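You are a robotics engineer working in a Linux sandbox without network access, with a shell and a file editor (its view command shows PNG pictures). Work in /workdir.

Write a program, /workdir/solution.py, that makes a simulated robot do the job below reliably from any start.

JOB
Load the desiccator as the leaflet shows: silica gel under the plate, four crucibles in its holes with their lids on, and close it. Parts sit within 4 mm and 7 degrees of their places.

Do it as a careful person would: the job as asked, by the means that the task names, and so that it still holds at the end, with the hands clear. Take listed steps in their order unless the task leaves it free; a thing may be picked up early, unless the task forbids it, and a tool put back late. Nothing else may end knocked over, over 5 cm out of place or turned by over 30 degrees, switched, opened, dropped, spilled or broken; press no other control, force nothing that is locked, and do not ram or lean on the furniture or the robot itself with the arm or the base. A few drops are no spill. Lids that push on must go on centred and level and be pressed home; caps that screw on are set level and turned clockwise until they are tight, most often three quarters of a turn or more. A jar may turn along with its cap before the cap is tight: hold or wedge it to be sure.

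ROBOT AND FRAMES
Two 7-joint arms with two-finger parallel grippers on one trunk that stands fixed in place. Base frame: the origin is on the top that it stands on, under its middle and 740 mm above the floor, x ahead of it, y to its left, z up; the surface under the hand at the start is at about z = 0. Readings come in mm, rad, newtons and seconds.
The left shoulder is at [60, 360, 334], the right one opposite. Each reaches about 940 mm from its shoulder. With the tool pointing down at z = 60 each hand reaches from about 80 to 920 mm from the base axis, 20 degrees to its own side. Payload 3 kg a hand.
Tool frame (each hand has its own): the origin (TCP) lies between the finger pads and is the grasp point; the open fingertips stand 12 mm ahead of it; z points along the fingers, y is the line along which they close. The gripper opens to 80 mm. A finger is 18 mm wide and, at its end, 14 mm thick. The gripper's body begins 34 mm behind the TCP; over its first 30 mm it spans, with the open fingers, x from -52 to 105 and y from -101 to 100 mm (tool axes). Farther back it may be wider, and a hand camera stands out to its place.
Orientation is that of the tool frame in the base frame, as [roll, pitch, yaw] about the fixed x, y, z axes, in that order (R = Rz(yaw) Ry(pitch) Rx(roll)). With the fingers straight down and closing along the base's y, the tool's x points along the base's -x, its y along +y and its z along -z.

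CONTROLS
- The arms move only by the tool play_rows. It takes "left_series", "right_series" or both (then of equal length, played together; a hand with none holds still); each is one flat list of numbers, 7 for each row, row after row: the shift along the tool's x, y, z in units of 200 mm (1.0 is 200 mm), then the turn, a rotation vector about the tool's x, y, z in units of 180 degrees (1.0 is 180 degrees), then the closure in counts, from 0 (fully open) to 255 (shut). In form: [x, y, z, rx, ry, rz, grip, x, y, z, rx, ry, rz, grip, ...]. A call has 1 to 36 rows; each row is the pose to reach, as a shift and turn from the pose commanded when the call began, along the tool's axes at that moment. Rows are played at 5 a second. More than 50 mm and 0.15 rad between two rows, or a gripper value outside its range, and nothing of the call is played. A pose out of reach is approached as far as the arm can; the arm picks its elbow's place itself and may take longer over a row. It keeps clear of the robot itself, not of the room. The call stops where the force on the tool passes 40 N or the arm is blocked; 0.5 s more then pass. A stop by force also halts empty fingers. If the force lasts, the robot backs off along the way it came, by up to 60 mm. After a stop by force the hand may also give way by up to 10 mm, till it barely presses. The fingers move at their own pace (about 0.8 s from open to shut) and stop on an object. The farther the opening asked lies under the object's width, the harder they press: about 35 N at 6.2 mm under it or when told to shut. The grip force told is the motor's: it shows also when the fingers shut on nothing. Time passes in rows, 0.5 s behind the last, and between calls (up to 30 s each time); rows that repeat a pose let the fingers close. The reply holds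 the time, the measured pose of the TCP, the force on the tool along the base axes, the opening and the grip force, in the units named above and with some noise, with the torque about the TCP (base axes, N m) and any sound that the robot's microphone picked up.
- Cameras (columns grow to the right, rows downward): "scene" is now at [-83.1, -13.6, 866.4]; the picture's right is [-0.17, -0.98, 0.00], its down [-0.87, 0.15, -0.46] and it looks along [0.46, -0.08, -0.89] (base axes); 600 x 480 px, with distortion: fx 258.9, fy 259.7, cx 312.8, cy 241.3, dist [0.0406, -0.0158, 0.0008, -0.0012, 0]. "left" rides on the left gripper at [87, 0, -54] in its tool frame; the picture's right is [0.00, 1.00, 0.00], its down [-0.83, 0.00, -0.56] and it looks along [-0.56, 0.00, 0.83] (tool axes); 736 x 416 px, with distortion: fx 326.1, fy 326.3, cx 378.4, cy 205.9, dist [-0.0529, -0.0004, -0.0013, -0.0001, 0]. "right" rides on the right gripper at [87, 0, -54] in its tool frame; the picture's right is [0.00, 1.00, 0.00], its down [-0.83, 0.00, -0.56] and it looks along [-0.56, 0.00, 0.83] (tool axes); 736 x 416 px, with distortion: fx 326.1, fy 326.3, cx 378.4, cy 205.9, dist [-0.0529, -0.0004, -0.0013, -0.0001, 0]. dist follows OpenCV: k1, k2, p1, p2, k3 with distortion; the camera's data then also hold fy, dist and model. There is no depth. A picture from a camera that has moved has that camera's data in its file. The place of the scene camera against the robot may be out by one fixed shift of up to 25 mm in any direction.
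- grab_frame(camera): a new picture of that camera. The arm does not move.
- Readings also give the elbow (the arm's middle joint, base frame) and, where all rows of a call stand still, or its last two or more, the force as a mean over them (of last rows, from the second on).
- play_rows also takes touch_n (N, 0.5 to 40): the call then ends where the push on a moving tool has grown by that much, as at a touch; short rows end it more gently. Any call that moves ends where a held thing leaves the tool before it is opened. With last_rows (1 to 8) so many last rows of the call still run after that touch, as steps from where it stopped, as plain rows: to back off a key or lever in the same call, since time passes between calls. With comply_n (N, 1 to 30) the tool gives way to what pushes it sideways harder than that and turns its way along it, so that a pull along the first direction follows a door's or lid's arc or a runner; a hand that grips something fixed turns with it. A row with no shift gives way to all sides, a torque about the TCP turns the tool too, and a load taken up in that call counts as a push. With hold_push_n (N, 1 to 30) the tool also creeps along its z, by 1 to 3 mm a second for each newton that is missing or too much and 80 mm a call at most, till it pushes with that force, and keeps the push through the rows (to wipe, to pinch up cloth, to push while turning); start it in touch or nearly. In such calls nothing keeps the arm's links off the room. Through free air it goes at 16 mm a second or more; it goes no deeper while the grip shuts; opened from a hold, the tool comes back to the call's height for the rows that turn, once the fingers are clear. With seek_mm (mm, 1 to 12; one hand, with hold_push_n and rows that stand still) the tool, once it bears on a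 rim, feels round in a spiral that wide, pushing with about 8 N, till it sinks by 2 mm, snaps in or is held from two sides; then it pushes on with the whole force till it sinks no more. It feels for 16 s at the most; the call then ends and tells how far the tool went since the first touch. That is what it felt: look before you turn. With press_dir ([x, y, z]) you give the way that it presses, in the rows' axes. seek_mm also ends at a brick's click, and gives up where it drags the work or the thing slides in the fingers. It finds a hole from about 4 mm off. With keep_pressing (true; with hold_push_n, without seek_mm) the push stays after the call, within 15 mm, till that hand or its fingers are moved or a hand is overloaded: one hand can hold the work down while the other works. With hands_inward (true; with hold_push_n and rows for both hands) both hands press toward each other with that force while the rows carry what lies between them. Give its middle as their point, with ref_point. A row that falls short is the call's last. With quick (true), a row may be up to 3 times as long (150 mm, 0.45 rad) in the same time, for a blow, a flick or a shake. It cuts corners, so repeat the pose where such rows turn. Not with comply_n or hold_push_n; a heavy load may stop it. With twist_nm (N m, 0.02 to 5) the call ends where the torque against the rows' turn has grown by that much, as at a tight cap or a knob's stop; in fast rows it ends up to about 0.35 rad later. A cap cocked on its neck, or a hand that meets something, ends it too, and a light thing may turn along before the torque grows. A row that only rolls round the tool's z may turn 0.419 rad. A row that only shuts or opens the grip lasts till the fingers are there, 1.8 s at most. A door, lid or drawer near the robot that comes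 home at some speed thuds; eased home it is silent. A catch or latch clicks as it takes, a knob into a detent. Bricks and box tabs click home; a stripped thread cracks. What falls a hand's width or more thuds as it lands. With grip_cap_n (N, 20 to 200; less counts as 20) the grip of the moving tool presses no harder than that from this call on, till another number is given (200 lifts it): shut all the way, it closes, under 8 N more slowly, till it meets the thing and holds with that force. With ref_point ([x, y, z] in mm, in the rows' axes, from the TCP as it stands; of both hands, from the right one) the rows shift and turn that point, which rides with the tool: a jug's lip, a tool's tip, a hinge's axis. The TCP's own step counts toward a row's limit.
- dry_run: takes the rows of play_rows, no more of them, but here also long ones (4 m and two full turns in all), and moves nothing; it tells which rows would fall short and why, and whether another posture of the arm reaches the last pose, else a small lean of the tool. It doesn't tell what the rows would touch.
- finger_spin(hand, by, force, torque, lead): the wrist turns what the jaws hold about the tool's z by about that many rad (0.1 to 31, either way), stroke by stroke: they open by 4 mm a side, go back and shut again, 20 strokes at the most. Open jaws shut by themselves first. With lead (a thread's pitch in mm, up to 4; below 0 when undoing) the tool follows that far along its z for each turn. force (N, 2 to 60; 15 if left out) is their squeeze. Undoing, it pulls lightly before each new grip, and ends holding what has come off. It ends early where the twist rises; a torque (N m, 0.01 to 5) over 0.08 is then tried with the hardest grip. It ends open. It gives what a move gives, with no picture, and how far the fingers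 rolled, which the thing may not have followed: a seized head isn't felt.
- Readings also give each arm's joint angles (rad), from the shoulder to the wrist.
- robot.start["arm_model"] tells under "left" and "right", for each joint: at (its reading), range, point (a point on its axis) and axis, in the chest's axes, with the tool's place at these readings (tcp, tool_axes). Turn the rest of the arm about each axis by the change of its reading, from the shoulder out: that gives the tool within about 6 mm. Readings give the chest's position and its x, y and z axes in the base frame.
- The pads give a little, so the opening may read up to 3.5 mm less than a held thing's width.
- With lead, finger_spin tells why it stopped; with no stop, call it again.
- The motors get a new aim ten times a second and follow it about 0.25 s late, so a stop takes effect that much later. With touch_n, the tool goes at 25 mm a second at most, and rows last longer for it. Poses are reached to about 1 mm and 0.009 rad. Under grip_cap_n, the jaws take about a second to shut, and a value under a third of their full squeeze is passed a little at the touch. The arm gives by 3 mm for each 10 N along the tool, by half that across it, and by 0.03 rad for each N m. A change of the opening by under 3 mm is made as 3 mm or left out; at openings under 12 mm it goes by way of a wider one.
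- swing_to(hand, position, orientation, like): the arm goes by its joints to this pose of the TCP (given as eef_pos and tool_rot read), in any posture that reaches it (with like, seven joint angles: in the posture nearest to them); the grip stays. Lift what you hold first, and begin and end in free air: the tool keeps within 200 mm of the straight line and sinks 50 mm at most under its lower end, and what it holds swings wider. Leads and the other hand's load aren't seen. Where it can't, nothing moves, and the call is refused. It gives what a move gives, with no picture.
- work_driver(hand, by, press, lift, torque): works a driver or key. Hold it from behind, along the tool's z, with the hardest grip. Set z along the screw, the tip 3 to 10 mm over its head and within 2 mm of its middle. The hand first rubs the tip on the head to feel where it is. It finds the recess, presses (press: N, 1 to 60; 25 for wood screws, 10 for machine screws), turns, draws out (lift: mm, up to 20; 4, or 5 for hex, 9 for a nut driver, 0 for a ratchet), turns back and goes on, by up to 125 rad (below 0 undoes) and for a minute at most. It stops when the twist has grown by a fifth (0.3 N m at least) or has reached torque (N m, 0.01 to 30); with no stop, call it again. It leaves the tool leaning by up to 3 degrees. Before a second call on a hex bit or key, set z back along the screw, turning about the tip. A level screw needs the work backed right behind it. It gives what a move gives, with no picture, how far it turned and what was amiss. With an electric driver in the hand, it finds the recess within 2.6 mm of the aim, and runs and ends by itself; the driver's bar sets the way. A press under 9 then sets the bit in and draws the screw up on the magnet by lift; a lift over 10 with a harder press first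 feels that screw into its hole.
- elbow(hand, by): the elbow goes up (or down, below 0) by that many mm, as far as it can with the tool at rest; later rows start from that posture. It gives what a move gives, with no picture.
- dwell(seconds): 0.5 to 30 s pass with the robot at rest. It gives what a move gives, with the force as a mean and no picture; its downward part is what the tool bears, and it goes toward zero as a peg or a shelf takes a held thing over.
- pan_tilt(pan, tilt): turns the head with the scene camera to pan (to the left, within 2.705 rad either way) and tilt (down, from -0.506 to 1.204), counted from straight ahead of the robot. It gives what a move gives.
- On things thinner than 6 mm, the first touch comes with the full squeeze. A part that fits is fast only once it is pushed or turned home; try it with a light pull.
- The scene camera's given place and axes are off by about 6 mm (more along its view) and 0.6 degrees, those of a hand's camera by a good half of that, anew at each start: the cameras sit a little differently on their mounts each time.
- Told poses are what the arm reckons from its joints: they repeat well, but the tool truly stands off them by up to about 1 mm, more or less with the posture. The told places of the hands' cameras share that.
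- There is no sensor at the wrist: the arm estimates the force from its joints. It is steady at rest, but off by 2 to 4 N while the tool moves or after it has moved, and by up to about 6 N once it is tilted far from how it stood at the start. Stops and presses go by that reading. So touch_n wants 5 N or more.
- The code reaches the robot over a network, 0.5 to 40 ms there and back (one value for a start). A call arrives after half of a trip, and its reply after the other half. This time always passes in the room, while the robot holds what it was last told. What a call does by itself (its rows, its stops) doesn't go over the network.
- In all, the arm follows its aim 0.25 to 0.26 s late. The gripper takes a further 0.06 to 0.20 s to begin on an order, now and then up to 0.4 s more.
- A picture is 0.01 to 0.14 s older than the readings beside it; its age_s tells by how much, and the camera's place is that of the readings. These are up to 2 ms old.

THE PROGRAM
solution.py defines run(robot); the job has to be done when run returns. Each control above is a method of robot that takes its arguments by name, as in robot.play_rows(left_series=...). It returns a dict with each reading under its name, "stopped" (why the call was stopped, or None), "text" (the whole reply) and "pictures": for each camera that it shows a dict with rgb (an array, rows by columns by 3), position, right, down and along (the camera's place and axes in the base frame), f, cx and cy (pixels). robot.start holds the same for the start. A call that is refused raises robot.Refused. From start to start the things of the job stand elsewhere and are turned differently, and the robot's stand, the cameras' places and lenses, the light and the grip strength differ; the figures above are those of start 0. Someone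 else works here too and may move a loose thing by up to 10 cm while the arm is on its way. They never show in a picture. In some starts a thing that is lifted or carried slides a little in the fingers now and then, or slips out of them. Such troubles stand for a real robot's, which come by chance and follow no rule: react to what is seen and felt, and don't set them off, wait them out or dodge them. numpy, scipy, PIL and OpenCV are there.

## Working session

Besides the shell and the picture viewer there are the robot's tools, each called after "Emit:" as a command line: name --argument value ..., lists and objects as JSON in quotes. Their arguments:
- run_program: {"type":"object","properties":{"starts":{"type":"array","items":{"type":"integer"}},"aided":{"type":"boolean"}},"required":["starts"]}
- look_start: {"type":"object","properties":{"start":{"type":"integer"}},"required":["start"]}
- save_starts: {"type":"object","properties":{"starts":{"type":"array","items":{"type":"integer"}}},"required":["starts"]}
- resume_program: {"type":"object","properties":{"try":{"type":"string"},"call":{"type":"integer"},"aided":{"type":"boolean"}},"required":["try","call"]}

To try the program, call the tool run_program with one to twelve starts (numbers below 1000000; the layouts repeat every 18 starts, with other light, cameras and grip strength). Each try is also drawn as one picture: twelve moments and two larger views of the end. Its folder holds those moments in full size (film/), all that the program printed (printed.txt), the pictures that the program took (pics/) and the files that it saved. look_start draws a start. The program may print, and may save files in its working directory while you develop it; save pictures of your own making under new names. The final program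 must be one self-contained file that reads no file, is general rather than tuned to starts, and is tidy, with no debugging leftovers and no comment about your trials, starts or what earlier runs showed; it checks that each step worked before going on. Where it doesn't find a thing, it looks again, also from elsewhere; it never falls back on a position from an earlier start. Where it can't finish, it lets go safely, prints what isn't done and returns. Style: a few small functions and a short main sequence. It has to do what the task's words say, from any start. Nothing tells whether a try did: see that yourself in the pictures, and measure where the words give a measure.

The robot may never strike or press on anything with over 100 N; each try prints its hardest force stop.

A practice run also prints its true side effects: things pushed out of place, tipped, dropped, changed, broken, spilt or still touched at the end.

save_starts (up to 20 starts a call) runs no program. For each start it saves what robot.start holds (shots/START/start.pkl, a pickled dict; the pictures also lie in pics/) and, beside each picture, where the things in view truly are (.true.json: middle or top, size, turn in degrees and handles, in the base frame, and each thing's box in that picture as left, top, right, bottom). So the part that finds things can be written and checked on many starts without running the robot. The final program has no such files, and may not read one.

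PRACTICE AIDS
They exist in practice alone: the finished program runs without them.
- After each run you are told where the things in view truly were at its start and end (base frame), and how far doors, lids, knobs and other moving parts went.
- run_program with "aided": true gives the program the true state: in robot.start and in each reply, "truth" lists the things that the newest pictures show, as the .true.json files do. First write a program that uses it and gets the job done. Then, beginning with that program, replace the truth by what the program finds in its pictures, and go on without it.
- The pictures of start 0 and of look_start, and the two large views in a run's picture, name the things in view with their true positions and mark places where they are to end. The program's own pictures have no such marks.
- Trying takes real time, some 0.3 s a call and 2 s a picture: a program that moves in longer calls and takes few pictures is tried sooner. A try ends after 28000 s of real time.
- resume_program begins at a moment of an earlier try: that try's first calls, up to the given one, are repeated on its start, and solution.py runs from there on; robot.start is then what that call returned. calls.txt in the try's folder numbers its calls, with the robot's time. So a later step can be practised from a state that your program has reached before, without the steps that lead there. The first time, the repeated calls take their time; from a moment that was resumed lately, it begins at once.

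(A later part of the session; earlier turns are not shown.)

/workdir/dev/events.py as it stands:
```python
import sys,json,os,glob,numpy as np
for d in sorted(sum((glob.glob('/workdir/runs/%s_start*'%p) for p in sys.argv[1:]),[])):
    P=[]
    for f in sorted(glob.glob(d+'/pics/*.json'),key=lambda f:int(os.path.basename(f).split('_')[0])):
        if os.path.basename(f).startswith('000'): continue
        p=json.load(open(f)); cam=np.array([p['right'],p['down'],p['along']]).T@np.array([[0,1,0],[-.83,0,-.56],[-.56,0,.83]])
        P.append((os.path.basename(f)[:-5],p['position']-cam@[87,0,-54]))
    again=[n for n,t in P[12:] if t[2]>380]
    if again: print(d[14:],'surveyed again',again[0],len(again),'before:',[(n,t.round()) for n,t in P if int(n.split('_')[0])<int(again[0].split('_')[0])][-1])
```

View /tmp/a.png

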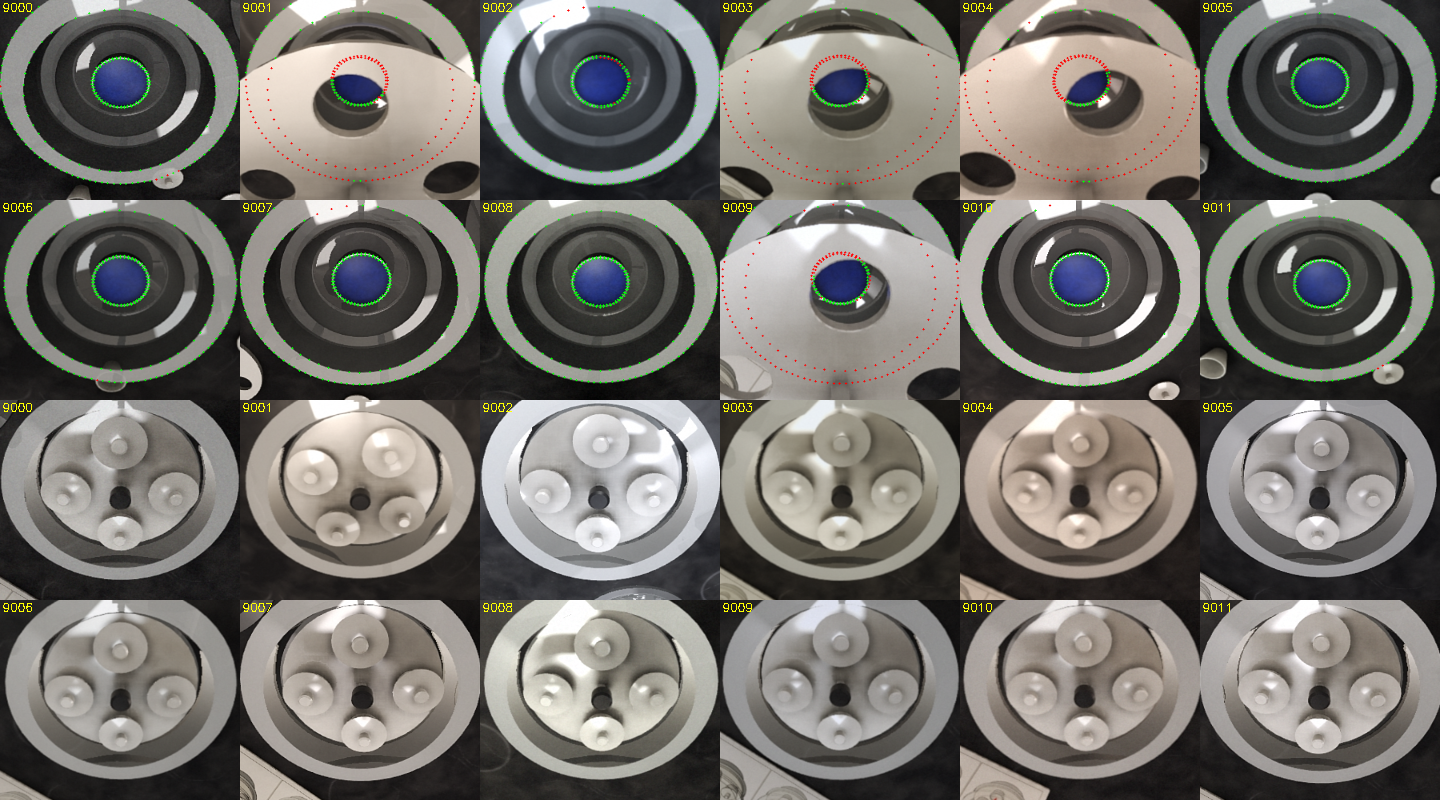

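```bash
cd /workdir && wc solution.py && cat solution.py | sed -n 1,420p
```

```text
 1234  8288 64930 solution.py
"""Loads a desiccator: gel tin, plate, four crucibles, their lids, and the glass cover.

Lengths are in mm and angles in rad, in the base frame unless said otherwise.
"""
from contextlib import suppress
from dataclasses import dataclass, replace
from itertools import product

import cv2
import numpy as np
from scipy.ndimage import map_coordinates, maximum_filter
from scipy.optimize import least_squares
from scipy.sparse.csgraph import dijkstra
from scipy.spatial.distance import cdist
from scipy.spatial.transform import Rotation

UP = np.array([0., 0., 1.])
HANDS = ("left", "right")


class Setback(Exception):
    """A part is not where it was thought to be, or no arm can make a move."""


class Jolt(Exception):
    """The desiccator has moved since the plate went in, so the tin under it may have slid."""


def turn(axis, angle):
    """Rotation matrices about a base axis ("y" or "z") for any array of angles."""
    c, s, o = np.cos(angle), np.sin(angle), np.zeros_like(angle)
    rows = [c, -s, o, s, c, o, o, o, o + 1] if axis == "z" else [c, o, s, o, o + 1, o, -s, o, c]
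    return np.stack(rows, -1).reshape(np.shape(angle) + (3, 3))


def apart(a, b):
    """The level distance between two points."""
    return np.hypot(a[0] - b[0], a[1] - b[1])


# ---------------------------------------------------------------- the parts

def ring(radius, z, side=1, centre=(0, 0), count=48):
    """Points and directions along a circular edge that is brighter inside (side 1) or outside (side -1)."""
    angle = np.linspace(0, 2 * np.pi, count, endpoint=False)
    out = np.c_[np.cos(angle), np.sin(angle), 0 * angle]
    return np.c_[radius * out + [*centre, z], side * np.cross(UP, out)]


def line(start, end, count):
    """Points and directions along a straight edge that is brighter on its left."""
    return np.c_[np.linspace(start, end, count), np.tile(np.subtract(end, start) / count, (count, 1))]


@dataclass(eq=False)
class Part:
    kind: str
    radius: float
    height: float
    edges: list  # what shows of it, the first being the one to search for; without any, its outline does
    discs: list = ()  # what it hides, as flat rings: outer radius, height, inner radius
    sure: float = .6  # the share of its edges that has to show
    width: float = 0.  # between the fingers
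    play: float = 15.  # how much wider they open in the desiccator
    hold_z: float = 0.  # where the middle of the pads goes, above its foot
    floor_z: float = 2.  # the lowest that a fingertip may go
    seat_z: float = 0.  # height of its foot in the desiccator
    slack: float = 3.  # how far its rim may be off there
    spare: float = 0.  # how far short of there it is let go, so that it does not drag the desiccator along
    yaws: tuple = (0.,)  # the ways of being turned that look different
    fallen: float = 0.  # by how much it has tipped over toward its x axis
    hull: np.ndarray = None  # points round a fallen part


def fallen(kind, degrees, width, profile, edges=()):
    """A part that lies tipped over. Its profile gives radii and heights, counted from where the fingers take it."""
    tip = turn("y", np.radians(degrees))
    hull = np.vstack([ring(*circle)[:, :3] for circle in profile]) @ tip.T
    lift = -hull[:, 2].min() * UP
    return Part(kind, np.hypot(*hull[:, :2].T).max(), np.ptp(hull[:, 2]),
                [np.c_[edge[:, :3] @ tip.T + lift, edge[:, 3:] @ tip.T] for edge in edges],
                sure=.55, width=width, hold_z=lift[2], fallen=np.radians(degrees), hull=hull + lift,
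                yaws=np.radians(range(0, 360, 45 if degrees < 180 else 360)))


HOLES = 47. * np.array([(1, 0, 0), (0, 1, 0), (-1, 0, 0), (0, -1, 0)])
CARD_HALF, CARD_DEPTH, CARD_TOP = 210., 193., np.array([137., 265.])  # its top edge: how far back, how high
LEAFLET = Part("leaflet", 0, 0, [line((0, CARD_HALF, 0), (0, -CARD_HALF, 0), 40),
                                 line((0, -CARD_HALF, 0), (68, -CARD_HALF, 132), 20),
                                 line((68, CARD_HALF, 132), (0, CARD_HALF, 0), 20)])
BOWL = Part("bowl", 93, 92, [np.r_[ring(93.7, 92, count=96), ring(76.3, 92, -1)]], [(95, 91.9, 75)], width=17.4)
COVER = Part("cover", 93, 75, [ring(93.7, 6, count=96), ring(17, 71)], [(18, 70.9, 0), (18, 60, 0)],
             width=33.7, hold_z=67, floor_z=57, seat_z=92, slack=2.5, spare=3)
PLATE = Part("plate", 74, 47, [ring(74, 6.5, count=96)] + [ring(14.6, 6.5, -1, hole[:2], 24) for hole in HOLES],
             [(75, 6.4, 0), (10, 32, 0), (10, 39, 0), (10, 47, 0)],
             width=17.6, hold_z=39, floor_z=20, seat_z=42, yaws=np.radians(range(0, 90, 10)))
TIN = Part("tin", 29, 24, [ring(29.2, 24), ring(27.3, 24, -1)], [(30, z, 0) for z in (0, 12, 23.9)],
           sure=.22, width=57, play=12, hold_z=23, floor_z=5, seat_z=6, slack=2.2)
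CRUCIBLE = Part("crucible", 19.5, 37, [np.r_[ring(19.75, 37), ring(17.95, 37, -1)]],
                [(12, 1, 0), (17.5, 17, 0), (20.2, 36.9, 0)],
                sure=.4, width=38.6, play=5.5, hold_z=31.5, floor_z=10, seat_z=32, slack=1.4)  # a lean of 4 degrees
LID = Part("lid", 22, 24, [ring(22, 7.3)], [(23, 7.2, 0), (6, 16, 0), (6, 24, 0)],
           sure=.7, width=10.9, hold_z=20.5, floor_z=11.5, seat_z=62.7, slack=2.1)
FALLEN = [[fallen("tin", 90, 57, [(29, -12), (29, 12)], [ring(29, -12)[16:33], ring(29, 12, -1)[16:33]]),
           fallen("tin", 180, 57, [(29, -12), (29, 12)], [ring(29, -12, -1)])],  # it only shines where it faces up
          [fallen("crucible", degrees, 37, [(10.5, -22), (19.75, 15)]) for degrees in (76, 180)],
          [fallen("lid", 138, 43, [(14, -7.3), (22, -3), (22, 0), (4.6, 16.7)])]]
WHEEL = replace(FALLEN[0][0], width=23, hold_z=48)  # a tin on its side, as it is pinched by its faces
STEPS = [TIN, PLATE] + 4 * [CRUCIBLE] + 4 * [LID] + [COVER]


@dataclass(eq=False)
class Thing:
    part: Part
    pose: np.ndarray  # the middle of its underside, its tilt as a turn about x and y, and its yaw

    @property
    def kind(self):
        return self.part.kind

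    @property
    def foot(self):
        return self.pose[:3]

    @property
    def axes(self):
        return cv2.Rodrigues(self.pose[3:] * [1, 1, 0])[0] @ turn("z", self.pose[5])

    @property
    def tilt(self):
        return np.hypot(*self.pose[3:5])

    def moved(self, position, axes):
        """This thing, posed in a frame with that origin and those axes, as posed outside that frame."""
        axes, foot = axes @ self.axes, position + axes @ self.foot
        heading = np.arctan2(axes[1, 2], axes[0, 2])
        tilt = np.arccos(axes[2, 2].clip(-1, 1)) * np.array([-np.sin(heading), np.cos(heading), 0])
        spin = cv2.Rodrigues(tilt)[0].T @ axes
        return Thing(self.part, np.r_[foot, tilt[:2], np.arctan2(spin[1, 0], spin[0, 0])])


def standing(part, foot, yaw=0.):
    return Thing(part, np.r_[foot, 0, 0, yaw].astype(float))


# ---------------------------------------------------------------- arm geometry

MIRROR = {"left": np.array([1., -1., 1.]), "right": np.ones(3)}  # the left arm mirrors the right one
SHOULDER = np.array([60., -360., 334.])
UPPER_ARM, FOREARM, WRIST = np.array([[82.5, 0, 316], [-82.5, 0, 384], [-88, 0, 207]])
JOINT_RANGE = np.array([[-2.862, -1.727, -2.862, .105, -2.862, -.575, -3.647],
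                        [2.862, 1.727, 2.862, 3.036, 2.862, 2.4, 2.076]])
LINK_BALLS = [np.array(balls, float) for balls in (  # x, y, z, radius in the frame of each joint
    [(0, -15, -110, 58), (0, -45, -55, 58), (0, -72, 0, 58), (0, -20, 0, 58)],
    [(0, 25, 0, 58), (0, 72, 0, 58), (0, 45, 55, 58), (0, 15, 110, 58), (0, 0, 165, 58)],
    [(0, 0, 220, 58), (40, 25, 270, 58), (82, 54, 316, 58)],
    [(0, -54, 0, 58), (-40, -25, 48, 58), (-82, 0, 95, 58)],
    [(0, 0, -235, 58), (0, 20, -185, 55), (0, 65, -130, 38), (0, 85, -70, 38), (0, 78, 0, 54)],
    [(0, 0, 0, 54), (-44, 0, -25, 50), (-88, 0, -36, 48), (-88, 0, 20, 48)],
    [(0, 0, -130, 46), (0, -62, -124, 28), (-36, 0, -76, 22), (92, 0, -62, 19), (55, 0, -80, 14)]
    + [(-43, y, -58, 13) for y in (-12, 12)]
    + [(0, y, -56, 23) for y in range(-81, 82, 27)] + [(0, y, -80, 32) for y in range(-72, 73, 48)])]
INNER, MIDDLE = 10, 17  # the balls before INNER are the shoulder's; those from MIDDLE on the wrist's and the hand's
FEET = np.array([(0, 0, 52, 80), (40, 0, 26, 110), (0, 0, 32, 110)]  # x, y, radius, top
                + [(x, s * 360, r, top) for s in (1, -1) for x, r, top in ((60, 62, 200), (0, 75, 110))])
KEEP_OUT = np.array([(60, s * 360, r, top) for s in (1, -1) for r, top in ((101, 140), (85, 160))])  # the robot's own
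MAST = np.array([(-.23 * h, 0, 110 + h, 28) for h in range(0, 720, 40)])


def pointing(yaw, lean=0.):
    """Tool axes with the fingers down, the camera looking toward yaw and the fingers leaning that way."""
    return turn("z", float(yaw)) @ turn("y", np.pi - lean)


def frames(hand, q):
    """Origin and axes of each joint's frame for the postures q; the last one is the tool."""
    mirror, origin, axes, out = MIRROR[hand], np.broadcast_to(SHOULDER, q.shape[:-1] + (3,)), np.eye(3), []
    for joint, link in enumerate([0 * UP, 0 * UP, UPPER_ARM, FOREARM, 0 * UP, WRIST, 0 * UP]):
        axes = axes @ turn("zy"[joint % 2], q[..., joint])
        out.append((origin * mirror, mirror[:, None] * axes * mirror))
        origin = origin + axes @ link
    return out


def postures(hand, position, axes, count=90):
    """The postures that give a tool pose, solved in closed form for a fan of last-joint angles."""
    mirror, q7 = MIRROR[hand], np.tile(np.linspace(*JOINT_RANGE[:, 6], count), 4)
    wrist_sign, shoulder_sign = np.repeat([[1, -1, 1, -1], [1, 1, -1, -1]], count, axis=1)
    sixth = (mirror[:, None] * axes * mirror) @ turn("z", -q7)
    reach = position * mirror - SHOULDER - sixth @ WRIST
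    a, b = np.linalg.norm([UPPER_ARM, FOREARM], axis=1)
    with np.errstate(invalid="ignore"):
        q4 = np.arccos(UPPER_ARM @ FOREARM / (a * b)) + np.arccos(((reach ** 2).sum(1) - a * a - b * b) / (2 * a * b))
        v, u = turn("y", -q4) @ UPPER_ARM + FOREARM, np.einsum("nji,nj->ni", sixth, reach)
        q6 = np.arctan2(-u[:, 0], u[:, 2]) + wrist_sign * np.arccos(v[:, 2] / np.hypot(u[:, 0], u[:, 2]))
    w = np.einsum("nij,nj->ni", turn("y", q6), u) * np.sign(v[:, :1])
    q5 = -np.arctan2(w[:, 1], w[:, 0])
    third = sixth @ turn("y", -q6) @ turn("z", -q5) @ turn("y", -q4)
    side = third * shoulder_sign[:, None, None]
    q = np.c_[np.arctan2(side[:, 1, 2], side[:, 0, 2]), shoulder_sign * np.arccos(third[:, 2, 2].clip(-1, 1)),
              np.arctan2(side[:, 2, 1], -side[:, 2, 0]), q4, q5, (q6 + 2) % (2 * np.pi) - 2, q7]
    return q[(joint_room(q) > .04) & (q[:, 5] > .12)]  # a wrist bent backward cannot be swung back under load


def joint_room(q):
    return np.minimum(q - JOINT_RANGE[0], JOINT_RANGE[1] - q).min(-1)


def arm_balls(hand, q, extra=()):
    """Centres and radii of the balls that fill the arm, and of extra ones that ride on the tool."""
    links = [balls * [*MIRROR[hand], 1] for balls in LINK_BALLS]
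    links[-1] = np.vstack([links[-1], *extra])
    centres = [origin[..., None, :] + balls[:, :3] @ np.swapaxes(axes, -1, -2)
               for (origin, axes), balls in zip(frames(hand, q), links)]
    return np.concatenate(centres, -2), np.concatenate(links)[:, 3]


def finger_balls(opening):
    return np.array([(0, s * (opening / 2 + out), z, r) for s in (1, -1) for out, z, r in ((7, 2, 10), (14, -22, 13))])


def post_gaps(points, posts):
    """Distance of each point from the nearest of some upright cylinders."""
    aside = cdist(points[:, :2], posts[:, :2]) - posts[:, 2]
    above = points[:, 2:] - posts[:, 3]
    return np.where((aside > 0) & (above > 0), np.hypot(aside, above), np.maximum(aside, above)).min(1)


def self_gaps(centres, radii, other_arm):
    """For each posture, the least distance of the arm from itself, the robot's fixed parts and the other arm."""
    points, shape = centres.reshape(-1, 3), centres.shape[:2]
    fixed = np.vstack([MAST, other_arm])
    gaps = (cdist(points, fixed[:, :3]) - fixed[:, 3]).min(1).reshape(shape) - radii
    feet = np.minimum(post_gaps(points, FEET).reshape(shape) - radii,
                      6 + 3 * (post_gaps(points, KEEP_OUT).reshape(shape) - radii))
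    own = np.linalg.norm(centres[:, MIDDLE:, None] - centres[:, None, :INNER], axis=-1)
    own -= radii[MIDDLE:, None] + radii[:INNER]
    return np.minimum.reduce([gaps.min(1), feet[:, INNER:].min(1), own.min((1, 2))])


# ---------------------------------------------------------------- seeing

TOP_SCALE, TOP_HALF = 240., 380  # a picture redrawn as seen straight down: its focal length and half its width, in px
FAINT, STRONG = .03, .1  # the contrast of an edge between white parts, and of one against the bench

# How far each number of a pose may be off.
LEVEL = (20, 20, 0, 0, 0, .3)  # a part that stands on something level
SHIFTED = (1, 1, 0, 0, 0, .05)  # one in its seat
LOOSE = (3, 3, 3, .1, .1, .05)  # one that may sit askew
PINCHED = (.8, .6, 3, .05, .05, .05)  # one between the fingers
SLID = (3, .6, 5, .05, .05, .05)  # one that has slid in them
MOUNT = (3, 3, 4, .006, .006, .006)  # a camera on its hand
SWAY = (.6, .6, .6, .001, .001, .001)  # a hand as the arm reckons it


def card_gaps(points, leaflet):
    """Distance of each point from the leaflet and from the shelf and wall behind it."""
    back, along, up = np.moveaxis((points - leaflet.foot) @ leaflet.axes, -1, 0)
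    face = (up * CARD_TOP[0] - back * CARD_TOP[1]) / np.hypot(*CARD_TOP)
    tent = np.maximum.reduce([face, abs(along) - CARD_HALF, back - CARD_DEPTH, up - CARD_TOP[1]])
    return np.minimum.reduce([tent, np.maximum(CARD_DEPTH + 30 - back, up - 220), CARD_DEPTH + 130 - back])


def is_new(thing, others):
    return all(apart(thing.foot, other.foot) > max(thing.part.radius, other.part.radius)
               or abs(thing.foot[2] - other.foot[2]) > 4 for other in others)


def sample(image, pixels):
    return map_coordinates(image, [pixels[..., 1], pixels[..., 0]], order=1, mode="nearest")


def slopes(image):
    return [cv2.Scharr(image, cv2.CV_32F, *order, scale=1 / 32) for order in ((1, 0), (0, 1))]


class View:
    """A picture of a hand camera. mount is the shift and turn by which the camera sits off its told place."""

    def __init__(self, picture, mount, balls):
        self.picture, self.mount, self.balls = picture, mount, balls
        self.told = Rotation.from_matrix(np.array([picture[k] for k in ("right", "down", "along")]).T).as_matrix()
        self.light = cv2.GaussianBlur((np.float32(picture["rgb"][..., 1:].max(2)) / 255) ** 2.2, (0, 0), .8)
        self.slopes, self.sway = slopes(self.light), np.zeros(6)

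    @property
    def position(self):
        return self.picture["position"] + self.told @ (self.mount + self.sway)[:3]

    def project(self, points):
        """The pixels of points in the base frame; those behind or far beside the camera fall outside the picture."""
        p, axes = self.picture, self.told @ cv2.Rodrigues((self.mount + self.sway)[3:])[0]
        x, y, z = np.moveaxis((points - self.position) @ axes, -1, 0)
        z = np.maximum(z, np.hypot(x, y) / 2)
        x, y, (k1, k2, p1, p2, k3) = x / z, y / z, p["dist"]
        r = x * x + y * y
        gain = 1 + r * (k1 + r * (k2 + r * k3)) + 2 * (p1 * y + p2 * x)
        return np.stack([p["f"] * (x * gain + p2 * r) + p["cx"], p["fy"] * (y * gain + p1 * r) + p["cy"]], -1)

    def shows(self, points, things):
        """Which points lie in the picture, with neither the robot nor one of the things before them."""
        eye, pixels = self.position, self.project(points)
        rays, balls = points - eye, self.balls[:, :3] - eye
        shown = ((pixels > 3) & (pixels < np.array(self.light.shape[::-1]) - 4)).all(1)
        shown &= -rays[:, 2] > .45 * np.hypot(*rays[:, :2].T)
        share = (balls @ rays.T / (rays ** 2).sum(1)).clip(0, 1)
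        shown &= (np.linalg.norm(share[..., None] * rays - balls[:, None], axis=-1) > self.balls[:, 3:]).all(0)
        for thing in things:
            if thing.part is LEAFLET:
                shown &= card_gaps(eye + np.linspace(.2, 1, 30)[:, None, None] * rays, thing).min(0) > -2
            for outer, z, inner in thing.part.discs:
                centre = thing.foot + z * thing.axes[:, 2] - eye
                share = centre @ thing.axes[:, 2] / (rays @ thing.axes[:, 2])
                off = np.linalg.norm(share[:, None] * rays - centre, axis=1)
                shown &= (off > outer) | (off < inner) | (share < 0) | (share > 1)
        return shown

    def edges(self, thing):
        """The part's edges, or else its outline as seen from here."""
        if thing.part.edges:
            return np.vstack(thing.part.edges)
        pixels = np.float32(self.project(thing.foot + thing.part.hull @ thing.axes.T))
        loop = cv2.convexHull(pixels, clockwise=True, returnPoints=False).ravel()
        corners = thing.part.hull[np.r_[loop, loop[0]]]
        run = np.r_[0, np.linalg.norm(np.diff(corners, axis=0), axis=1).cumsum()]
        points = np.column_stack([np.interp(np.linspace(0, run[-1], 49), run, column) for column in corners.T])
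        return np.c_[(points[1:] + points[:-1]) / 2, np.diff(points, axis=0)]

    def snap(self, thing, reach, things):
        """Searches across the thing's edges. Gives the edge points that show, and for each
        the pixel at which it was found, the direction across it, its slope and how much of the reach it took."""
        edges, axes = self.edges(thing), thing.axes
        points = thing.foot + edges[:, :3] @ axes.T
        shown = self.shows(points, {*things, thing})
        edges, points = edges[shown], points[shown]
        pixels = self.project(points)
        along = self.project(points + .1 * edges[:, 3:] @ axes.T) - pixels
        along /= np.linalg.norm(along, axis=1, keepdims=True)
        across = along[:, ::-1] * [1, -1]
        span = max(2., reach * self.picture["f"] / np.linalg.norm(thing.foot - self.position))
        steps = np.arange(-np.ceil(span) - 1, np.ceil(span) + 1.5, .5)
        slope = np.stack([sample(s, pixels + steps[:, None, None] * across) for s in self.slopes], -1)
        rise = (slope * across).sum(-1)
        level = sample(self.light, pixels + steps[:, None, None] * across)
        clean = (rise - abs((slope * along).sum(-1))) / (level + .004) ** .75
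        before, here, after = rise[:-4], rise[2:-2], rise[4:]
        peak = (here >= rise[1:-3]) & (here >= rise[3:-1]) & (here > np.maximum(before, after))
        strength = np.where(peak, clean[2:-2], 0).clip(0)
        offset = steps[2:-2, None] + np.where(peak, (after - before) / (4 * here - 2 * before - 2 * after + 1e-9), 0)
        best = (np.tanh(strength / (3 * FAINT)) * np.exp(-(offset / span) ** 2)).argmax(0), np.arange(len(edges))
        return edges[:, :3], pixels + offset[best][:, None] * across, across, strength[best], offset[best] / span

    def top(self):
        """The picture as a camera looking straight down would take it: x to the right, y downward."""
        x, y = np.meshgrid(*2 * [np.arange(-TOP_HALF, TOP_HALF) / TOP_SCALE])
        pixels = np.float32(self.project(self.position + np.dstack([x, y, -np.ones_like(x)])))
        image = 4 * (self.light + .004) ** .25
        return cv2.remap(image, pixels, None, cv2.INTER_LINEAR, borderMode=cv2.BORDER_REPLICATE)

    def from_top(self, pixels, z):
        """The feet of things whose points at that height lie at these pixels of the top picture."""
        xy = self.position[:2] + (pixels - TOP_HALF) * (self.position[2] - z) / TOP_SCALE
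        return np.c_[xy, np.zeros(len(xy))]

    def guesses(self, part, things, z=0.):
        """Such parts as this picture may show standing at that height, the likeliest first."""
        edges = ring(19, (part.hold_z + part.height) / 2) if part.fallen else part.edges[0] + [0, 0, z, 0, 0, 0]
        cells = np.rint(edges[:, :2] * TOP_SCALE / (self.position[2] - edges[0, 2])).astype(int)
        half, votes = abs(cells).max(), 0
        slope = slopes(cv2.GaussianBlur(self.top(), (0, 0), half / 2 if part.fallen else .7))  # fallen, it is a blob
        for rise, weights in zip(slope, (-edges[:, 4], edges[:, 3])):
            kernel = np.zeros((2 * half + 1, 2 * half + 1), np.float32)
            np.add.at(kernel, (cells[:, 1] + half, cells[:, 0] + half), weights / len(edges))
            votes = votes + cv2.filter2D(rise / np.sqrt(slope[0] ** 2 + slope[1] ** 2 + 4 * FAINT ** 2), -1, kernel)
        rows, columns = np.nonzero((votes == maximum_filter(votes, half)) & (votes > .2))
        feet = self.from_top(np.c_[columns, rows], edges[0, 2])[np.argsort(-votes[rows, columns])]
        room = np.min([post_gaps(feet, FEET)] + [card_gaps(feet, t) for t in things if t.part is LEAFLET], 0)
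        feet = feet[self.shows(feet + edges[0, 2] * UP, things) & (room > .6 * part.radius)] + z * UP
        feet = [foot for foot in feet if is_new(standing(part, foot), things)]
        return [standing(part, foot, yaw) for foot in feet[:12] for yaw in part.yaws]

    def leaflet_guesses(self):
        """Leaflets that would have a bottom corner at an end of one of the long straight edges in this picture."""
        guesses = []
        for ends in cv2.createLineSegmentDetector().detect(np.uint8(self.top() * 60))[0].reshape(-1, 2, 2):
            a, b = self.from_top(ends, 0)
            length = np.linalg.norm(b - a)
            if length > 80 and self.shows(np.array([a, b]) * .9 + np.array([b, a]) * .1, []).all():
                way = (b - a) / length
                guesses += [standing(LEAFLET, foot, np.arctan2(way[0], -way[1]) + flip)
                            for foot in (a + CARD_HALF * way, b - CARD_HALF * way) for flip in (0, np.pi)]
        return guesses

    def shows_gel(self, thing, things):
        """Whether the middle of the thing's open end shows, and is blue."""
        part = thing.part
        axis = thing.axes @ turn("y", part.fallen)[:, 2]
        point = thing.foot + (part.hold_z * UP + TIN.height / 2 * axis if part.fallen else part.height * axis)
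        red, green, blue = cv2.getRectSubPix(np.uint8(self.picture["rgb"]), (5, 5), self.project(point)).mean((0, 1))
        faces_camera = (self.position - point) @ axis > 0
        return blue > 1.3 * max(red, green) and faces_camera and self.shows(point[None], things)[0]


def fit(views, thing, spread, scene, reaches=(5, 2.5, 1.2), cameras=(), heading=0.):
    """Moves a thing so that its edges lie on those in the views. Its spread is counted at the height of its rim,
    along and across the heading. cameras adds further poses with their spreads."""
    unknowns = [(thing.pose, spread), *cameras]
    values, spreads = (np.concatenate(column) for column in zip(*unknowns))
    freedom = np.diag(spreads)[:, spreads > 0].astype(float)
    freedom[:6] = np.kron(np.eye(2), turn("z", heading)) @ freedom[:6]
    freedom[:3] += np.cross(views[0].edges(thing)[0, 2] * UP, freedom[3:6], axis=0)
    steps = np.zeros(freedom.shape[1])

    def misses(steps, marks):
        changed = (values + freedom @ steps).reshape(-1, 6)
        for (pose, _), value in zip(unknowns, changed):
            pose[:] = value
        axes = thing.axes
        return np.concatenate([steps] + [
            np.arcsinh(2 * ((view.project(thing.foot + local @ axes.T) - found) * across).sum(1))
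```

Emit:
run_program --starts '[9012,9013,9014,9015,9016,9017,9026,9027,9030,9033,9044,9039]'

```text
start 9012: the program ran to its end; ended at 610 s after 394 calls; force stops 0; side effects: none; picture: runs/068_start9012/film.png
truly, at the start (base frame, mm): glass desiccator middle [346.0, -177.0, 46.0], turned 89.0 degrees; silica gel tin middle [162.0, -122.0, 12.0], turned -89.0 degrees; porcelain plate middle [488.0, 23.0, 24.0], turned 90.0 degrees; crucible middle [213.0, 18.0, 19.0], turned 24.0 degrees; crucible middle [337.0, -26.0, 19.0], turned 45.0 degrees; crucible lid middle [471.0, -592.0, 12.0], turned 176.0 degrees; crucible middle [165.0, 214.0, 19.0], turned 67.0 degrees; crucible lid middle [315.0, -482.0, 12.0], turned -119.0 degrees; crucible middle [579.0, 146.0, 19.0], turned 171.0 degrees; crucible lid middle [226.0, -321.0, 12.0], turned 8.0 degrees; desiccator lid middle [457.0, -385.0, 38.0], turned 177.0 degrees; leaflet middle [713.0, -124.0, 133.0], turned -92.0 degrees
truly, at the end (base frame, mm): glass desiccator middle [346.0, -177.0, 46.0], turned 89.0 degrees; porcelain plate middle [348.0, -177.0, 66.0], turned 0.0 degrees; crucible middle [381.0, -144.0, 50.0], turned 143.0 degrees; crucible lid middle [316.0, -211.0, 75.0], turned -54.0 degrees; crucible lid middle [382.0, -210.0, 75.0], turned 162.0 degrees; crucible lid middle [316.0, -145.0, 75.0], turned -46.0 degrees; crucible lid middle [382.0, -144.0, 75.0], turned 51.0 degrees; desiccator lid middle [347.0, -177.0, 130.0], turned 163.0 degrees
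The desiccator is loaded and closed.

start 9013: the program ran to its end; ended at 480 s after 323 calls; force stops 0; side effects: none; picture: runs/068_start9013/film.png
truly, at the start (base frame, mm): glass desiccator middle [390.0, -39.0, 46.0], turned 94.0 degrees; silica gel tin middle [352.0, 331.0, 12.0], turned 19.0 degrees; porcelain plate middle [468.0, 185.0, 24.0], turned 106.0 degrees; crucible middle [268.0, 209.0, 19.0], turned 100.0 degrees; crucible lid middle [372.0, -455.0, 12.0], turned 20.0 degrees; crucible middle [92.0, 92.0, 19.0], turned 122.0 degrees; crucible lid middle [256.0, -210.0, 12.0], turned -48.0 degrees; crucible middle [472.0, 328.0, 19.0], turned 112.0 degrees; crucible lid middle [183.0, -22.0, 12.0], turned -9.0 degrees; crucible middle [369.0, 436.0, 19.0], turned -33.0 degrees; crucible lid middle [162.0, -274.0, 12.0], turned -28.0 degrees; desiccator lid middle [419.0, -253.0, 38.0], turned -89.0 degrees; leaflet middle [706.0, 69.0, 133.0], turned -96.0 degrees
truly, at the end (base frame, mm): glass desiccator middle [391.0, -39.0, 46.0], turned 94.0 degrees; porcelain plate middle [392.0, -38.0, 66.0], turned 0.0 degrees; crucible lid middle [425.0, -5.0, 75.0], turned 125.0 degrees; crucible lid middle [359.0, -5.0, 75.0], turned -82.0 degrees; crucible lid middle [425.0, -70.0, 75.0], turned 88.0 degrees; crucible middle [359.0, -4.0, 51.0], turned 23.0 degrees; crucible lid middle [359.0, -70.0, 75.0], turned -15.0 degrees; desiccator lid middle [391.0, -40.0, 130.0], turned -89.0 degrees
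The desiccator is loaded and closed.

start 9014: the program ran to its end; ended at 502 s after 341 calls; force stops 0; side effects: none; picture: runs/068_start9014/film.png
truly, at the start (base frame, mm): glass desiccator middle [370.0, -154.0, 46.0], turned 5.0 degrees; silica gel tin middle [141.0, 63.0, 12.0], turned -46.0 degrees; porcelain plate middle [468.0, 117.0, 24.0], turned 127.0 degrees; crucible middle [505.0, 322.0, 19.0], turned -126.0 degrees; crucible middle [203.0, -39.0, 19.0], turned 69.0 degrees; crucible lid middle [190.0, -136.0, 12.0], turned 99.0 degrees; crucible middle [230.0, 142.0, 19.0], turned -153.0 degrees; crucible lid middle [158.0, -230.0, 12.0], turned -64.0 degrees; crucible middle [262.0, 39.0, 19.0], turned -34.0 degrees; crucible lid middle [257.0, -511.0, 12.0], turned -90.0 degrees; desiccator lid middle [410.0, -406.0, 38.0], turned 93.0 degrees; leaflet middle [697.0, -116.0, 133.0], turned -91.0 degrees
truly, at the end (base frame, mm): glass desiccator middle [370.0, -154.0, 46.0], turned 5.0 degrees; porcelain plate middle [370.0, -154.0, 66.0], turned 0.0 degrees; crucible middle [404.0, -121.0, 50.0], turned 7.0 degrees; crucible lid middle [337.0, -187.0, 75.0], turned 118.0 degrees; crucible lid middle [403.0, -187.0, 75.0], turned -153.0 degrees; crucible lid middle [403.0, -121.0, 75.0], turned -50.0 degrees; crucible lid middle [337.0, -121.0, 75.0], turned 177.0 degrees; desiccator lid middle [369.0, -154.0, 130.0], turned -147.0 degrees
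The desiccator is loaded and closed.

start 9015: the program ran to its end; ended at 642 s after 408 calls; force stops 0; side effects: none; picture: runs/068_start9015/film.png
truly, at the start (base frame, mm): glass desiccator middle [285.0, -142.0, 46.0], turned 91.0 degrees; silica gel tin middle [101.0, -50.0, 12.0], turned -52.0 degrees; porcelain plate middle [379.0, 54.0, 24.0], turned 93.0 degrees; crucible middle [251.0, 135.0, 19.0], turned -114.0 degrees; crucible lid middle [125.0, -148.0, 12.0], turned -136.0 degrees; crucible middle [600.0, 166.0, 19.0], turned 48.0 degrees; crucible lid middle [303.0, -547.0, 12.0], turned 118.0 degrees; crucible middle [338.0, 281.0, 19.0], turned -19.0 degrees; crucible lid middle [215.0, -335.0, 12.0], turned 97.0 degrees; crucible middle [132.0, 120.0, 19.0], turned 36.0 degrees; desiccator lid middle [391.0, -376.0, 38.0], turned 75.0 degrees; leaflet middle [644.0, -145.0, 133.0], turned -87.0 degrees
truly, at the end (base frame, mm): glass desiccator middle [285.0, -142.0, 46.0], turned 91.0 degrees; porcelain plate middle [286.0, -141.0, 66.0], turned 1.0 degrees; crucible lid middle [319.0, -173.0, 75.0], turned 29.0 degrees; crucible lid middle [319.0, -108.0, 75.0], turned -47.0 degrees; crucible middle [319.0, -108.0, 50.0], turned 68.0 degrees; crucible lid middle [253.0, -109.0, 75.0], turned -158.0 degrees; crucible lid middle [252.0, -176.0, 75.0], turned -158.0 degrees; desiccator lid middle [285.0, -141.0, 130.0], turned -165.0 degrees
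The desiccator is loaded and closed.

start 9016: the program ran to its end; ended at 511 s after 339 calls; force stops 0; side effects: none; picture: runs/068_start9016/film.png
truly, at the start (base frame, mm): glass desiccator middle [333.0, -101.0, 46.0], turned 94.0 degrees; silica gel tin middle [117.0, -51.0, 12.0], turned -99.0 degrees; porcelain plate middle [527.0, 242.0, 24.0], turned 40.0 degrees; crucible middle [557.0, -152.0, 19.0], turned -94.0 degrees; crucible lid middle [299.0, 45.0, 12.0], turned -163.0 degrees; crucible middle [176.0, 218.0, 19.0], turned -143.0 degrees; crucible lid middle [143.0, -225.0, 12.0], turned 94.0 degrees; crucible middle [414.0, 59.0, 19.0], turned -20.0 degrees; crucible lid middle [186.0, -146.0, 12.0], turned -17.0 degrees; crucible middle [330.0, 188.0, 19.0], turned 66.0 degrees; crucible lid middle [509.0, -547.0, 12.0], turned 8.0 degrees; desiccator lid middle [448.0, -331.0, 38.0], turned 96.0 degrees; leaflet middle [706.0, -202.0, 133.0], turned -90.0 degrees; bottle cap middle [925.0, -592.0, 197.0], turned -102.0 degrees; reagent bottle middle [925.0, -592.0, 139.0], turned -102.0 degrees
truly, at the end (base frame, mm): glass desiccator middle [333.0, -101.0, 46.0], turned 94.0 degrees; porcelain plate middle [333.0, -103.0, 66.0], turned -89.0 degrees; crucible middle [366.0, -69.0, 50.0], turned 99.0 degrees; crucible lid middle [299.0, -72.0, 75.0], turned -129.0 degrees; crucible lid middle [365.0, -69.0, 75.0], turned 49.0 degrees; crucible lid middle [301.0, -138.0, 75.0], turned 62.0 degrees; crucible lid middle [367.0, -135.0, 75.0], turned -22.0 degrees; desiccator lid middle [333.0, -102.0, 130.0], turned 96.0 degrees
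The desiccator is loaded and closed.

start 9017: the program ran to its end; ended at 532 s after 358 calls; force stops 0; side effects: none; picture: runs/068_start9017/film.png
truly, at the start (base frame, mm): glass desiccator middle [358.0, -78.0, 46.0], turned -13.0 degrees; silica gel tin middle [148.0, 134.0, 12.0], turned -87.0 degrees; porcelain plate middle [500.0, 209.0, 24.0], turned -92.0 degrees; crucible middle [350.0, 434.0, 19.0], turned 79.0 degrees; crucible lid middle [85.0, -210.0, 12.0], turned 30.0 degrees; crucible middle [315.0, 353.0, 19.0], turned -3.0 degrees; crucible lid middle [525.0, -55.0, 12.0], turned -51.0 degrees; crucible middle [194.0, 273.0, 19.0], turned 164.0 degrees; crucible lid middle [135.0, -119.0, 12.0], turned -87.0 degrees; crucible middle [588.0, 378.0, 19.0], turned 139.0 degrees; crucible lid middle [348.0, -468.0, 12.0], turned -148.0 degrees; desiccator lid middle [555.0, -445.0, 38.0], turned -180.0 degrees; leaflet middle [706.0, 26.0, 133.0], turned -94.0 degrees
truly, at the end (base frame, mm): glass desiccator middle [358.0, -78.0, 46.0], turned -13.0 degrees; porcelain plate middle [359.0, -77.0, 66.0], turned 180.0 degrees; crucible lid middle [325.0, -110.0, 75.0], turned 90.0 degrees; crucible lid middle [392.0, -44.0, 75.0], turned -35.0 degrees; crucible lid middle [391.0, -110.0, 75.0], turned -115.0 degrees; crucible middle [392.0, -44.0, 50.0], turned -158.0 degrees; crucible lid middle [326.0, -44.0, 75.0], turned -149.0 degrees; desiccator lid middle [358.0, -78.0, 130.0], turned -180.0 degrees
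The desiccator is loaded and closed.

start 9026: the program ran to its end; ended at 507 s after 334 calls; force stops 0; side effects: none; picture: runs/068_start9026/film.png
truly, at the start (base frame, mm): glass desiccator middle [251.0, -141.0, 46.0], turned -88.0 degrees; silica gel tin middle [181.0, 46.0, 12.0], turned -49.0 degrees; porcelain plate middle [449.0, 113.0, 24.0], turned 178.0 degrees; crucible middle [398.0, -16.0, 19.0], turned 137.0 degrees; crucible lid middle [521.0, -129.0, 12.0], turned -2.0 degrees; crucible middle [611.0, 198.0, 19.0], turned -92.0 degrees; crucible lid middle [423.0, -145.0, 12.0], turned 131.0 degrees; crucible middle [223.0, 174.0, 19.0], turned 64.0 degrees; crucible lid middle [269.0, -374.0, 12.0], turned -91.0 degrees; crucible middle [313.0, 256.0, 19.0], turned 126.0 degrees; crucible lid middle [175.0, -294.0, 12.0], turned 39.0 degrees; desiccator lid middle [441.0, -363.0, 38.0], turned 93.0 degrees; leaflet middle [684.0, -88.0, 133.0], turned -93.0 degrees; bottle cap middle [925.0, -592.0, 197.0], turned -102.0 degrees
truly, at the end (base frame, mm): glass desiccator middle [266.0, -101.0, 46.0], turned -89.0 degrees; porcelain plate middle [265.0, -101.0, 66.0], turned 90.0 degrees; crucible lid middle [299.0, -134.0, 75.0], turned 103.0 degrees; crucible lid middle [232.0, -68.0, 75.0], turned -109.0 degrees; crucible middle [298.0, -68.0, 51.0], turned 124.0 degrees; crucible lid middle [298.0, -67.0, 75.0], turned 164.0 degrees; crucible lid middle [233.0, -134.0, 75.0], turned -141.0 degrees; desiccator lid middle [266.0, -102.0, 130.0], turned 122.0 degrees
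The desiccator is loaded and closed.

start 9027: the program ran to its end; ended at 553 s after 364 calls; force stops 0; side effects: none; picture: runs/068_start9027/film.png
truly, at the start (base frame, mm): glass desiccator middle [410.0, -64.0, 46.0], turned -178.0 degrees; silica gel tin middle [92.0, -98.0, 12.0], turned -2.0 degrees; porcelain plate middle [435.0, 136.0, 24.0], turned 85.0 degrees; crucible middle [115.0, 27.0, 19.0], turned -165.0 degrees; crucible lid middle [206.0, -116.0, 12.0], turned -39.0 degrees; crucible middle [448.0, 281.0, 19.0], turned 83.0 degrees; crucible lid middle [258.0, -416.0, 12.0], turned -120.0 degrees; crucible middle [330.0, 289.0, 19.0], turned -154.0 degrees; crucible lid middle [393.0, -505.0, 12.0], turned 92.0 degrees; crucible middle [119.0, 118.0, 19.0], turned -112.0 degrees; crucible lid middle [82.0, -182.0, 12.0], turned -170.0 degrees; desiccator lid middle [409.0, -352.0, 38.0], turned 82.0 degrees; leaflet middle [674.0, -25.0, 133.0], turned -89.0 degrees; bottle cap middle [875.0, -542.0, 197.0], turned -102.0 degrees
truly, at the end (base frame, mm): glass desiccator middle [408.0, -64.0, 46.0], turned -179.0 degrees; porcelain plate middle [407.0, -63.0, 66.0], turned 0.0 degrees; crucible lid middle [439.0, -96.0, 75.0], turned -54.0 degrees; crucible lid middle [373.0, -96.0, 75.0], turned -138.0 degrees; crucible middle [440.0, -30.0, 51.0], turned -96.0 degrees; crucible lid middle [373.0, -31.0, 75.0], turned -69.0 degrees; crucible lid middle [440.0, -31.0, 75.0], turned 118.0 degrees; desiccator lid middle [408.0, -64.0, 130.0], turned -173.0 degrees
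The desiccator is loaded and closed.

start 9030: the program ran to its end; ended at 547 s after 356 calls; force stops 0; side effects: none; picture: runs/068_start9030/film.png
truly, at the start (base frame, mm): glass desiccator middle [346.0, -177.0, 46.0], turned 89.0 degrees; silica gel tin middle [162.0, -122.0, 12.0], turned -89.0 degrees; porcelain plate middle [488.0, 23.0, 24.0], turned 90.0 degrees; crucible middle [213.0, 18.0, 19.0], turned 24.0 degrees; crucible middle [337.0, -26.0, 19.0], turned 45.0 degrees; crucible lid middle [471.0, -592.0, 12.0], turned 176.0 degrees; crucible middle [165.0, 214.0, 19.0], turned 67.0 degrees; crucible lid middle [315.0, -482.0, 12.0], turned -119.0 degrees; crucible middle [579.0, 146.0, 19.0], turned 171.0 degrees; crucible lid middle [226.0, -321.0, 12.0], turned 8.0 degrees; desiccator lid middle [457.0, -385.0, 38.0], turned 177.0 degrees; leaflet middle [713.0, -124.0, 133.0], turned -92.0 degrees
truly, at the end (base frame, mm): glass desiccator middle [346.0, -177.0, 46.0], turned 89.0 degrees; porcelain plate middle [346.0, -179.0, 66.0], turned 0.0 degrees; crucible middle [379.0, -146.0, 51.0], turned -77.0 degrees; crucible lid middle [313.0, -212.0, 75.0], turned -57.0 degrees; crucible lid middle [377.0, -212.0, 75.0], turned 151.0 degrees; crucible lid middle [312.0, -145.0, 75.0], turned -42.0 degrees; crucible lid middle [379.0, -147.0, 75.0], turned 51.0 degrees; desiccator lid middle [346.0, -177.0, 130.0], turned 147.0 degrees
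The desiccator is loaded and closed.

start 9033: the program ran to its end; ended at 568 s after 374 calls; force stops 0; side effects: none; picture: runs/068_start9033/film.png
truly, at the start (base frame, mm): glass desiccator middle [285.0, -141.0, 46.0], turned 91.0 degrees; silica gel tin middle [101.0, -50.0, 12.0], turned -52.0 degrees; porcelain plate middle [379.0, 54.0, 24.0], turned 93.0 degrees; crucible middle [251.0, 135.0, 19.0], turned -114.0 degrees; crucible lid middle [125.0, -148.0, 12.0], turned -136.0 degrees; crucible middle [600.0, 167.0, 19.0], turned 48.0 degrees; crucible lid middle [303.0, -547.0, 12.0], turned 118.0 degrees; crucible middle [338.0, 281.0, 19.0], turned -19.0 degrees; crucible lid middle [216.0, -335.0, 12.0], turned 97.0 degrees; crucible middle [132.0, 120.0, 19.0], turned 36.0 degrees; desiccator lid middle [391.0, -375.0, 38.0], turned 75.0 degrees; leaflet middle [644.0, -144.0, 133.0], turned -87.0 degrees
truly, at the end (base frame, mm): glass desiccator middle [285.0, -141.0, 46.0], turned 91.0 degrees; porcelain plate middle [287.0, -143.0, 66.0], turned -1.0 degrees; crucible lid middle [319.0, -177.0, 75.0], turned 28.0 degrees; crucible lid middle [320.0, -112.0, 75.0], turned -57.0 degrees; crucible middle [321.0, -111.0, 50.0], turned 37.0 degrees; crucible lid middle [254.0, -110.0, 75.0], turned -157.0 degrees; crucible lid middle [253.0, -175.0, 75.0], turned -159.0 degrees; desiccator lid middle [286.0, -142.0, 130.0], turned 75.0 degrees
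The desiccator is loaded and closed.

start 9044: the program ran to its end; ended at 567 s after 377 calls; force stops 0; side effects: none; picture: runs/068_start9044/film.png
truly, at the start (base frame, mm): glass desiccator middle [251.0, -141.0, 46.0], turned -88.0 degrees; silica gel tin middle [181.0, 46.0, 12.0], turned -49.0 degrees; porcelain plate middle [449.0, 113.0, 24.0], turned 178.0 degrees; crucible middle [398.0, -16.0, 19.0], turned 137.0 degrees; crucible lid middle [521.0, -129.0, 12.0], turned -2.0 degrees; crucible middle [611.0, 198.0, 19.0], turned -92.0 degrees; crucible lid middle [423.0, -145.0, 12.0], turned 131.0 degrees; crucible middle [223.0, 174.0, 19.0], turned 64.0 degrees; crucible lid middle [269.0, -374.0, 12.0], turned -91.0 degrees; crucible middle [313.0, 256.0, 19.0], turned 126.0 degrees; crucible lid middle [175.0, -294.0, 12.0], turned 39.0 degrees; desiccator lid middle [441.0, -363.0, 38.0], turned 93.0 degrees; leaflet middle [684.0, -88.0, 133.0], turned -93.0 degrees
truly, at the end (base frame, mm): glass desiccator middle [266.0, -102.0, 46.0], turned -89.0 degrees; porcelain plate middle [267.0, -102.0, 66.0], turned 89.0 degrees; crucible lid middle [300.0, -135.0, 75.0], turned 102.0 degrees; crucible lid middle [234.0, -68.0, 75.0], turned -111.0 degrees; crucible middle [300.0, -69.0, 51.0], turned 123.0 degrees; crucible lid middle [301.0, -69.0, 75.0], turned 162.0 degrees; crucible lid middle [233.0, -135.0, 75.0], turned -140.0 degrees; desiccator lid middle [266.0, -102.0, 130.0], turned 122.0 degrees
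The desiccator is loaded and closed.

start 9039: the program ran to its end; ended at 570 s after 368 calls; force stops 0; side effects: none; picture: runs/068_start9039/film.png
truly, at the start (base frame, mm): glass desiccator middle [309.0, -156.0, 46.0], turned 91.0 degrees; silica gel tin middle [219.0, 127.0, 12.0], turned -174.0 degrees; porcelain plate middle [355.0, 56.0, 24.0], turned -167.0 degrees; crucible middle [296.0, 198.0, 19.0], turned -84.0 degrees; crucible lid middle [340.0, -557.0, 12.0], turned 119.0 degrees; crucible middle [465.0, 272.0, 19.0], turned -160.0 degrees; crucible lid middle [216.0, -335.0, 12.0], turned 54.0 degrees; crucible middle [336.0, 281.0, 19.0], turned -144.0 degrees; crucible lid middle [88.0, -196.0, 12.0], turned -59.0 degrees; crucible middle [78.0, 60.0, 19.0], turned 132.0 degrees; desiccator lid middle [405.0, -365.0, 38.0], turned 90.0 degrees; leaflet middle [628.0, -182.0, 133.0], turned -93.0 degrees
truly, at the end (base frame, mm): glass desiccator middle [308.0, -156.0, 46.0], turned 91.0 degrees; porcelain plate middle [307.0, -155.0, 66.0], turned 90.0 degrees; crucible lid middle [341.0, -122.0, 75.0], turned -133.0 degrees; crucible middle [341.0, -188.0, 51.0], turned 171.0 degrees; crucible lid middle [274.0, -122.0, 75.0], turned 159.0 degrees; crucible lid middle [341.0, -187.0, 75.0], turned 152.0 degrees; crucible middle [274.0, -189.0, 50.0], turned -52.0 degrees; crucible lid middle [274.0, -189.0, 75.0], turned 16.0 degrees; desiccator lid middle [308.0, -156.0, 130.0], turned 15.0 degrees
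The desiccator is loaded and closed.
```

```bash
cd /workdir && md5sum solution.py old/final_candidate10.py && ls runs | grep '^068' && python dev/check_pics.py 068; python dev/events.py 068
```

```text
5bb136a0fd336ec0c35fab0a34ee88a3  solution.py
5bb136a0fd336ec0c35fab0a34ee88a3  old/final_candidate10.py
068_start9012
068_start9013
068_start9014
068_start9015
068_start9016
068_start9017
068_start9026
068_start9027
068_start9030
068_start9033
068_start9039
068_start9044
068_start9012 tin 143_left.png [0.1 0.9] 0.9 mm match [0.98 1.  ] pictures 76
068_start9013 tin 086_right.png [1.2 1.7] 2.1 mm match [0.99 1.  ] pictures 66
068_start9014 tin 105_right.png [-0.4  0.8] 0.9 mm match [0.51 1.  ] pictures 69
068_start9015 tin 117_left.png [0.1 0.5] 0.5 mm match [0.99 1.  ] pictures 78
068_start9016 tin 108_left.png [-0.8  0.5] 1.0 mm match [0.4 1. ] pictures 69
068_start9017 tin 134_right.png [0.4 0.4] 0.5 mm match [0.99 1.  ] pictures 73
068_start9026 tin 101_left.png [-0.5  0.8] 0.9 mm match [0.99 1.  ] pictures 68
068_start9027 tin 107_left.png [ 0.7 -0.6] 0.9 mm match [0.38 1.  ] pictures 72
068_start9030 tin 089_left.png [-0.8 -0. ] 0.8 mm match [0.98 1.  ] pictures 71
068_start9033 tin 089_left.png [0.4 0.3] 0.5 mm match [1. 1.] pictures 74
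068_start9039 tin 109_left.png [0.5 1.1] 1.2 mm match [0.59 1.  ] pictures 73
068_start9044 tin 147_left.png [-0.3  0.4] 0.5 mm match [0.99 1.  ] pictures 77
```

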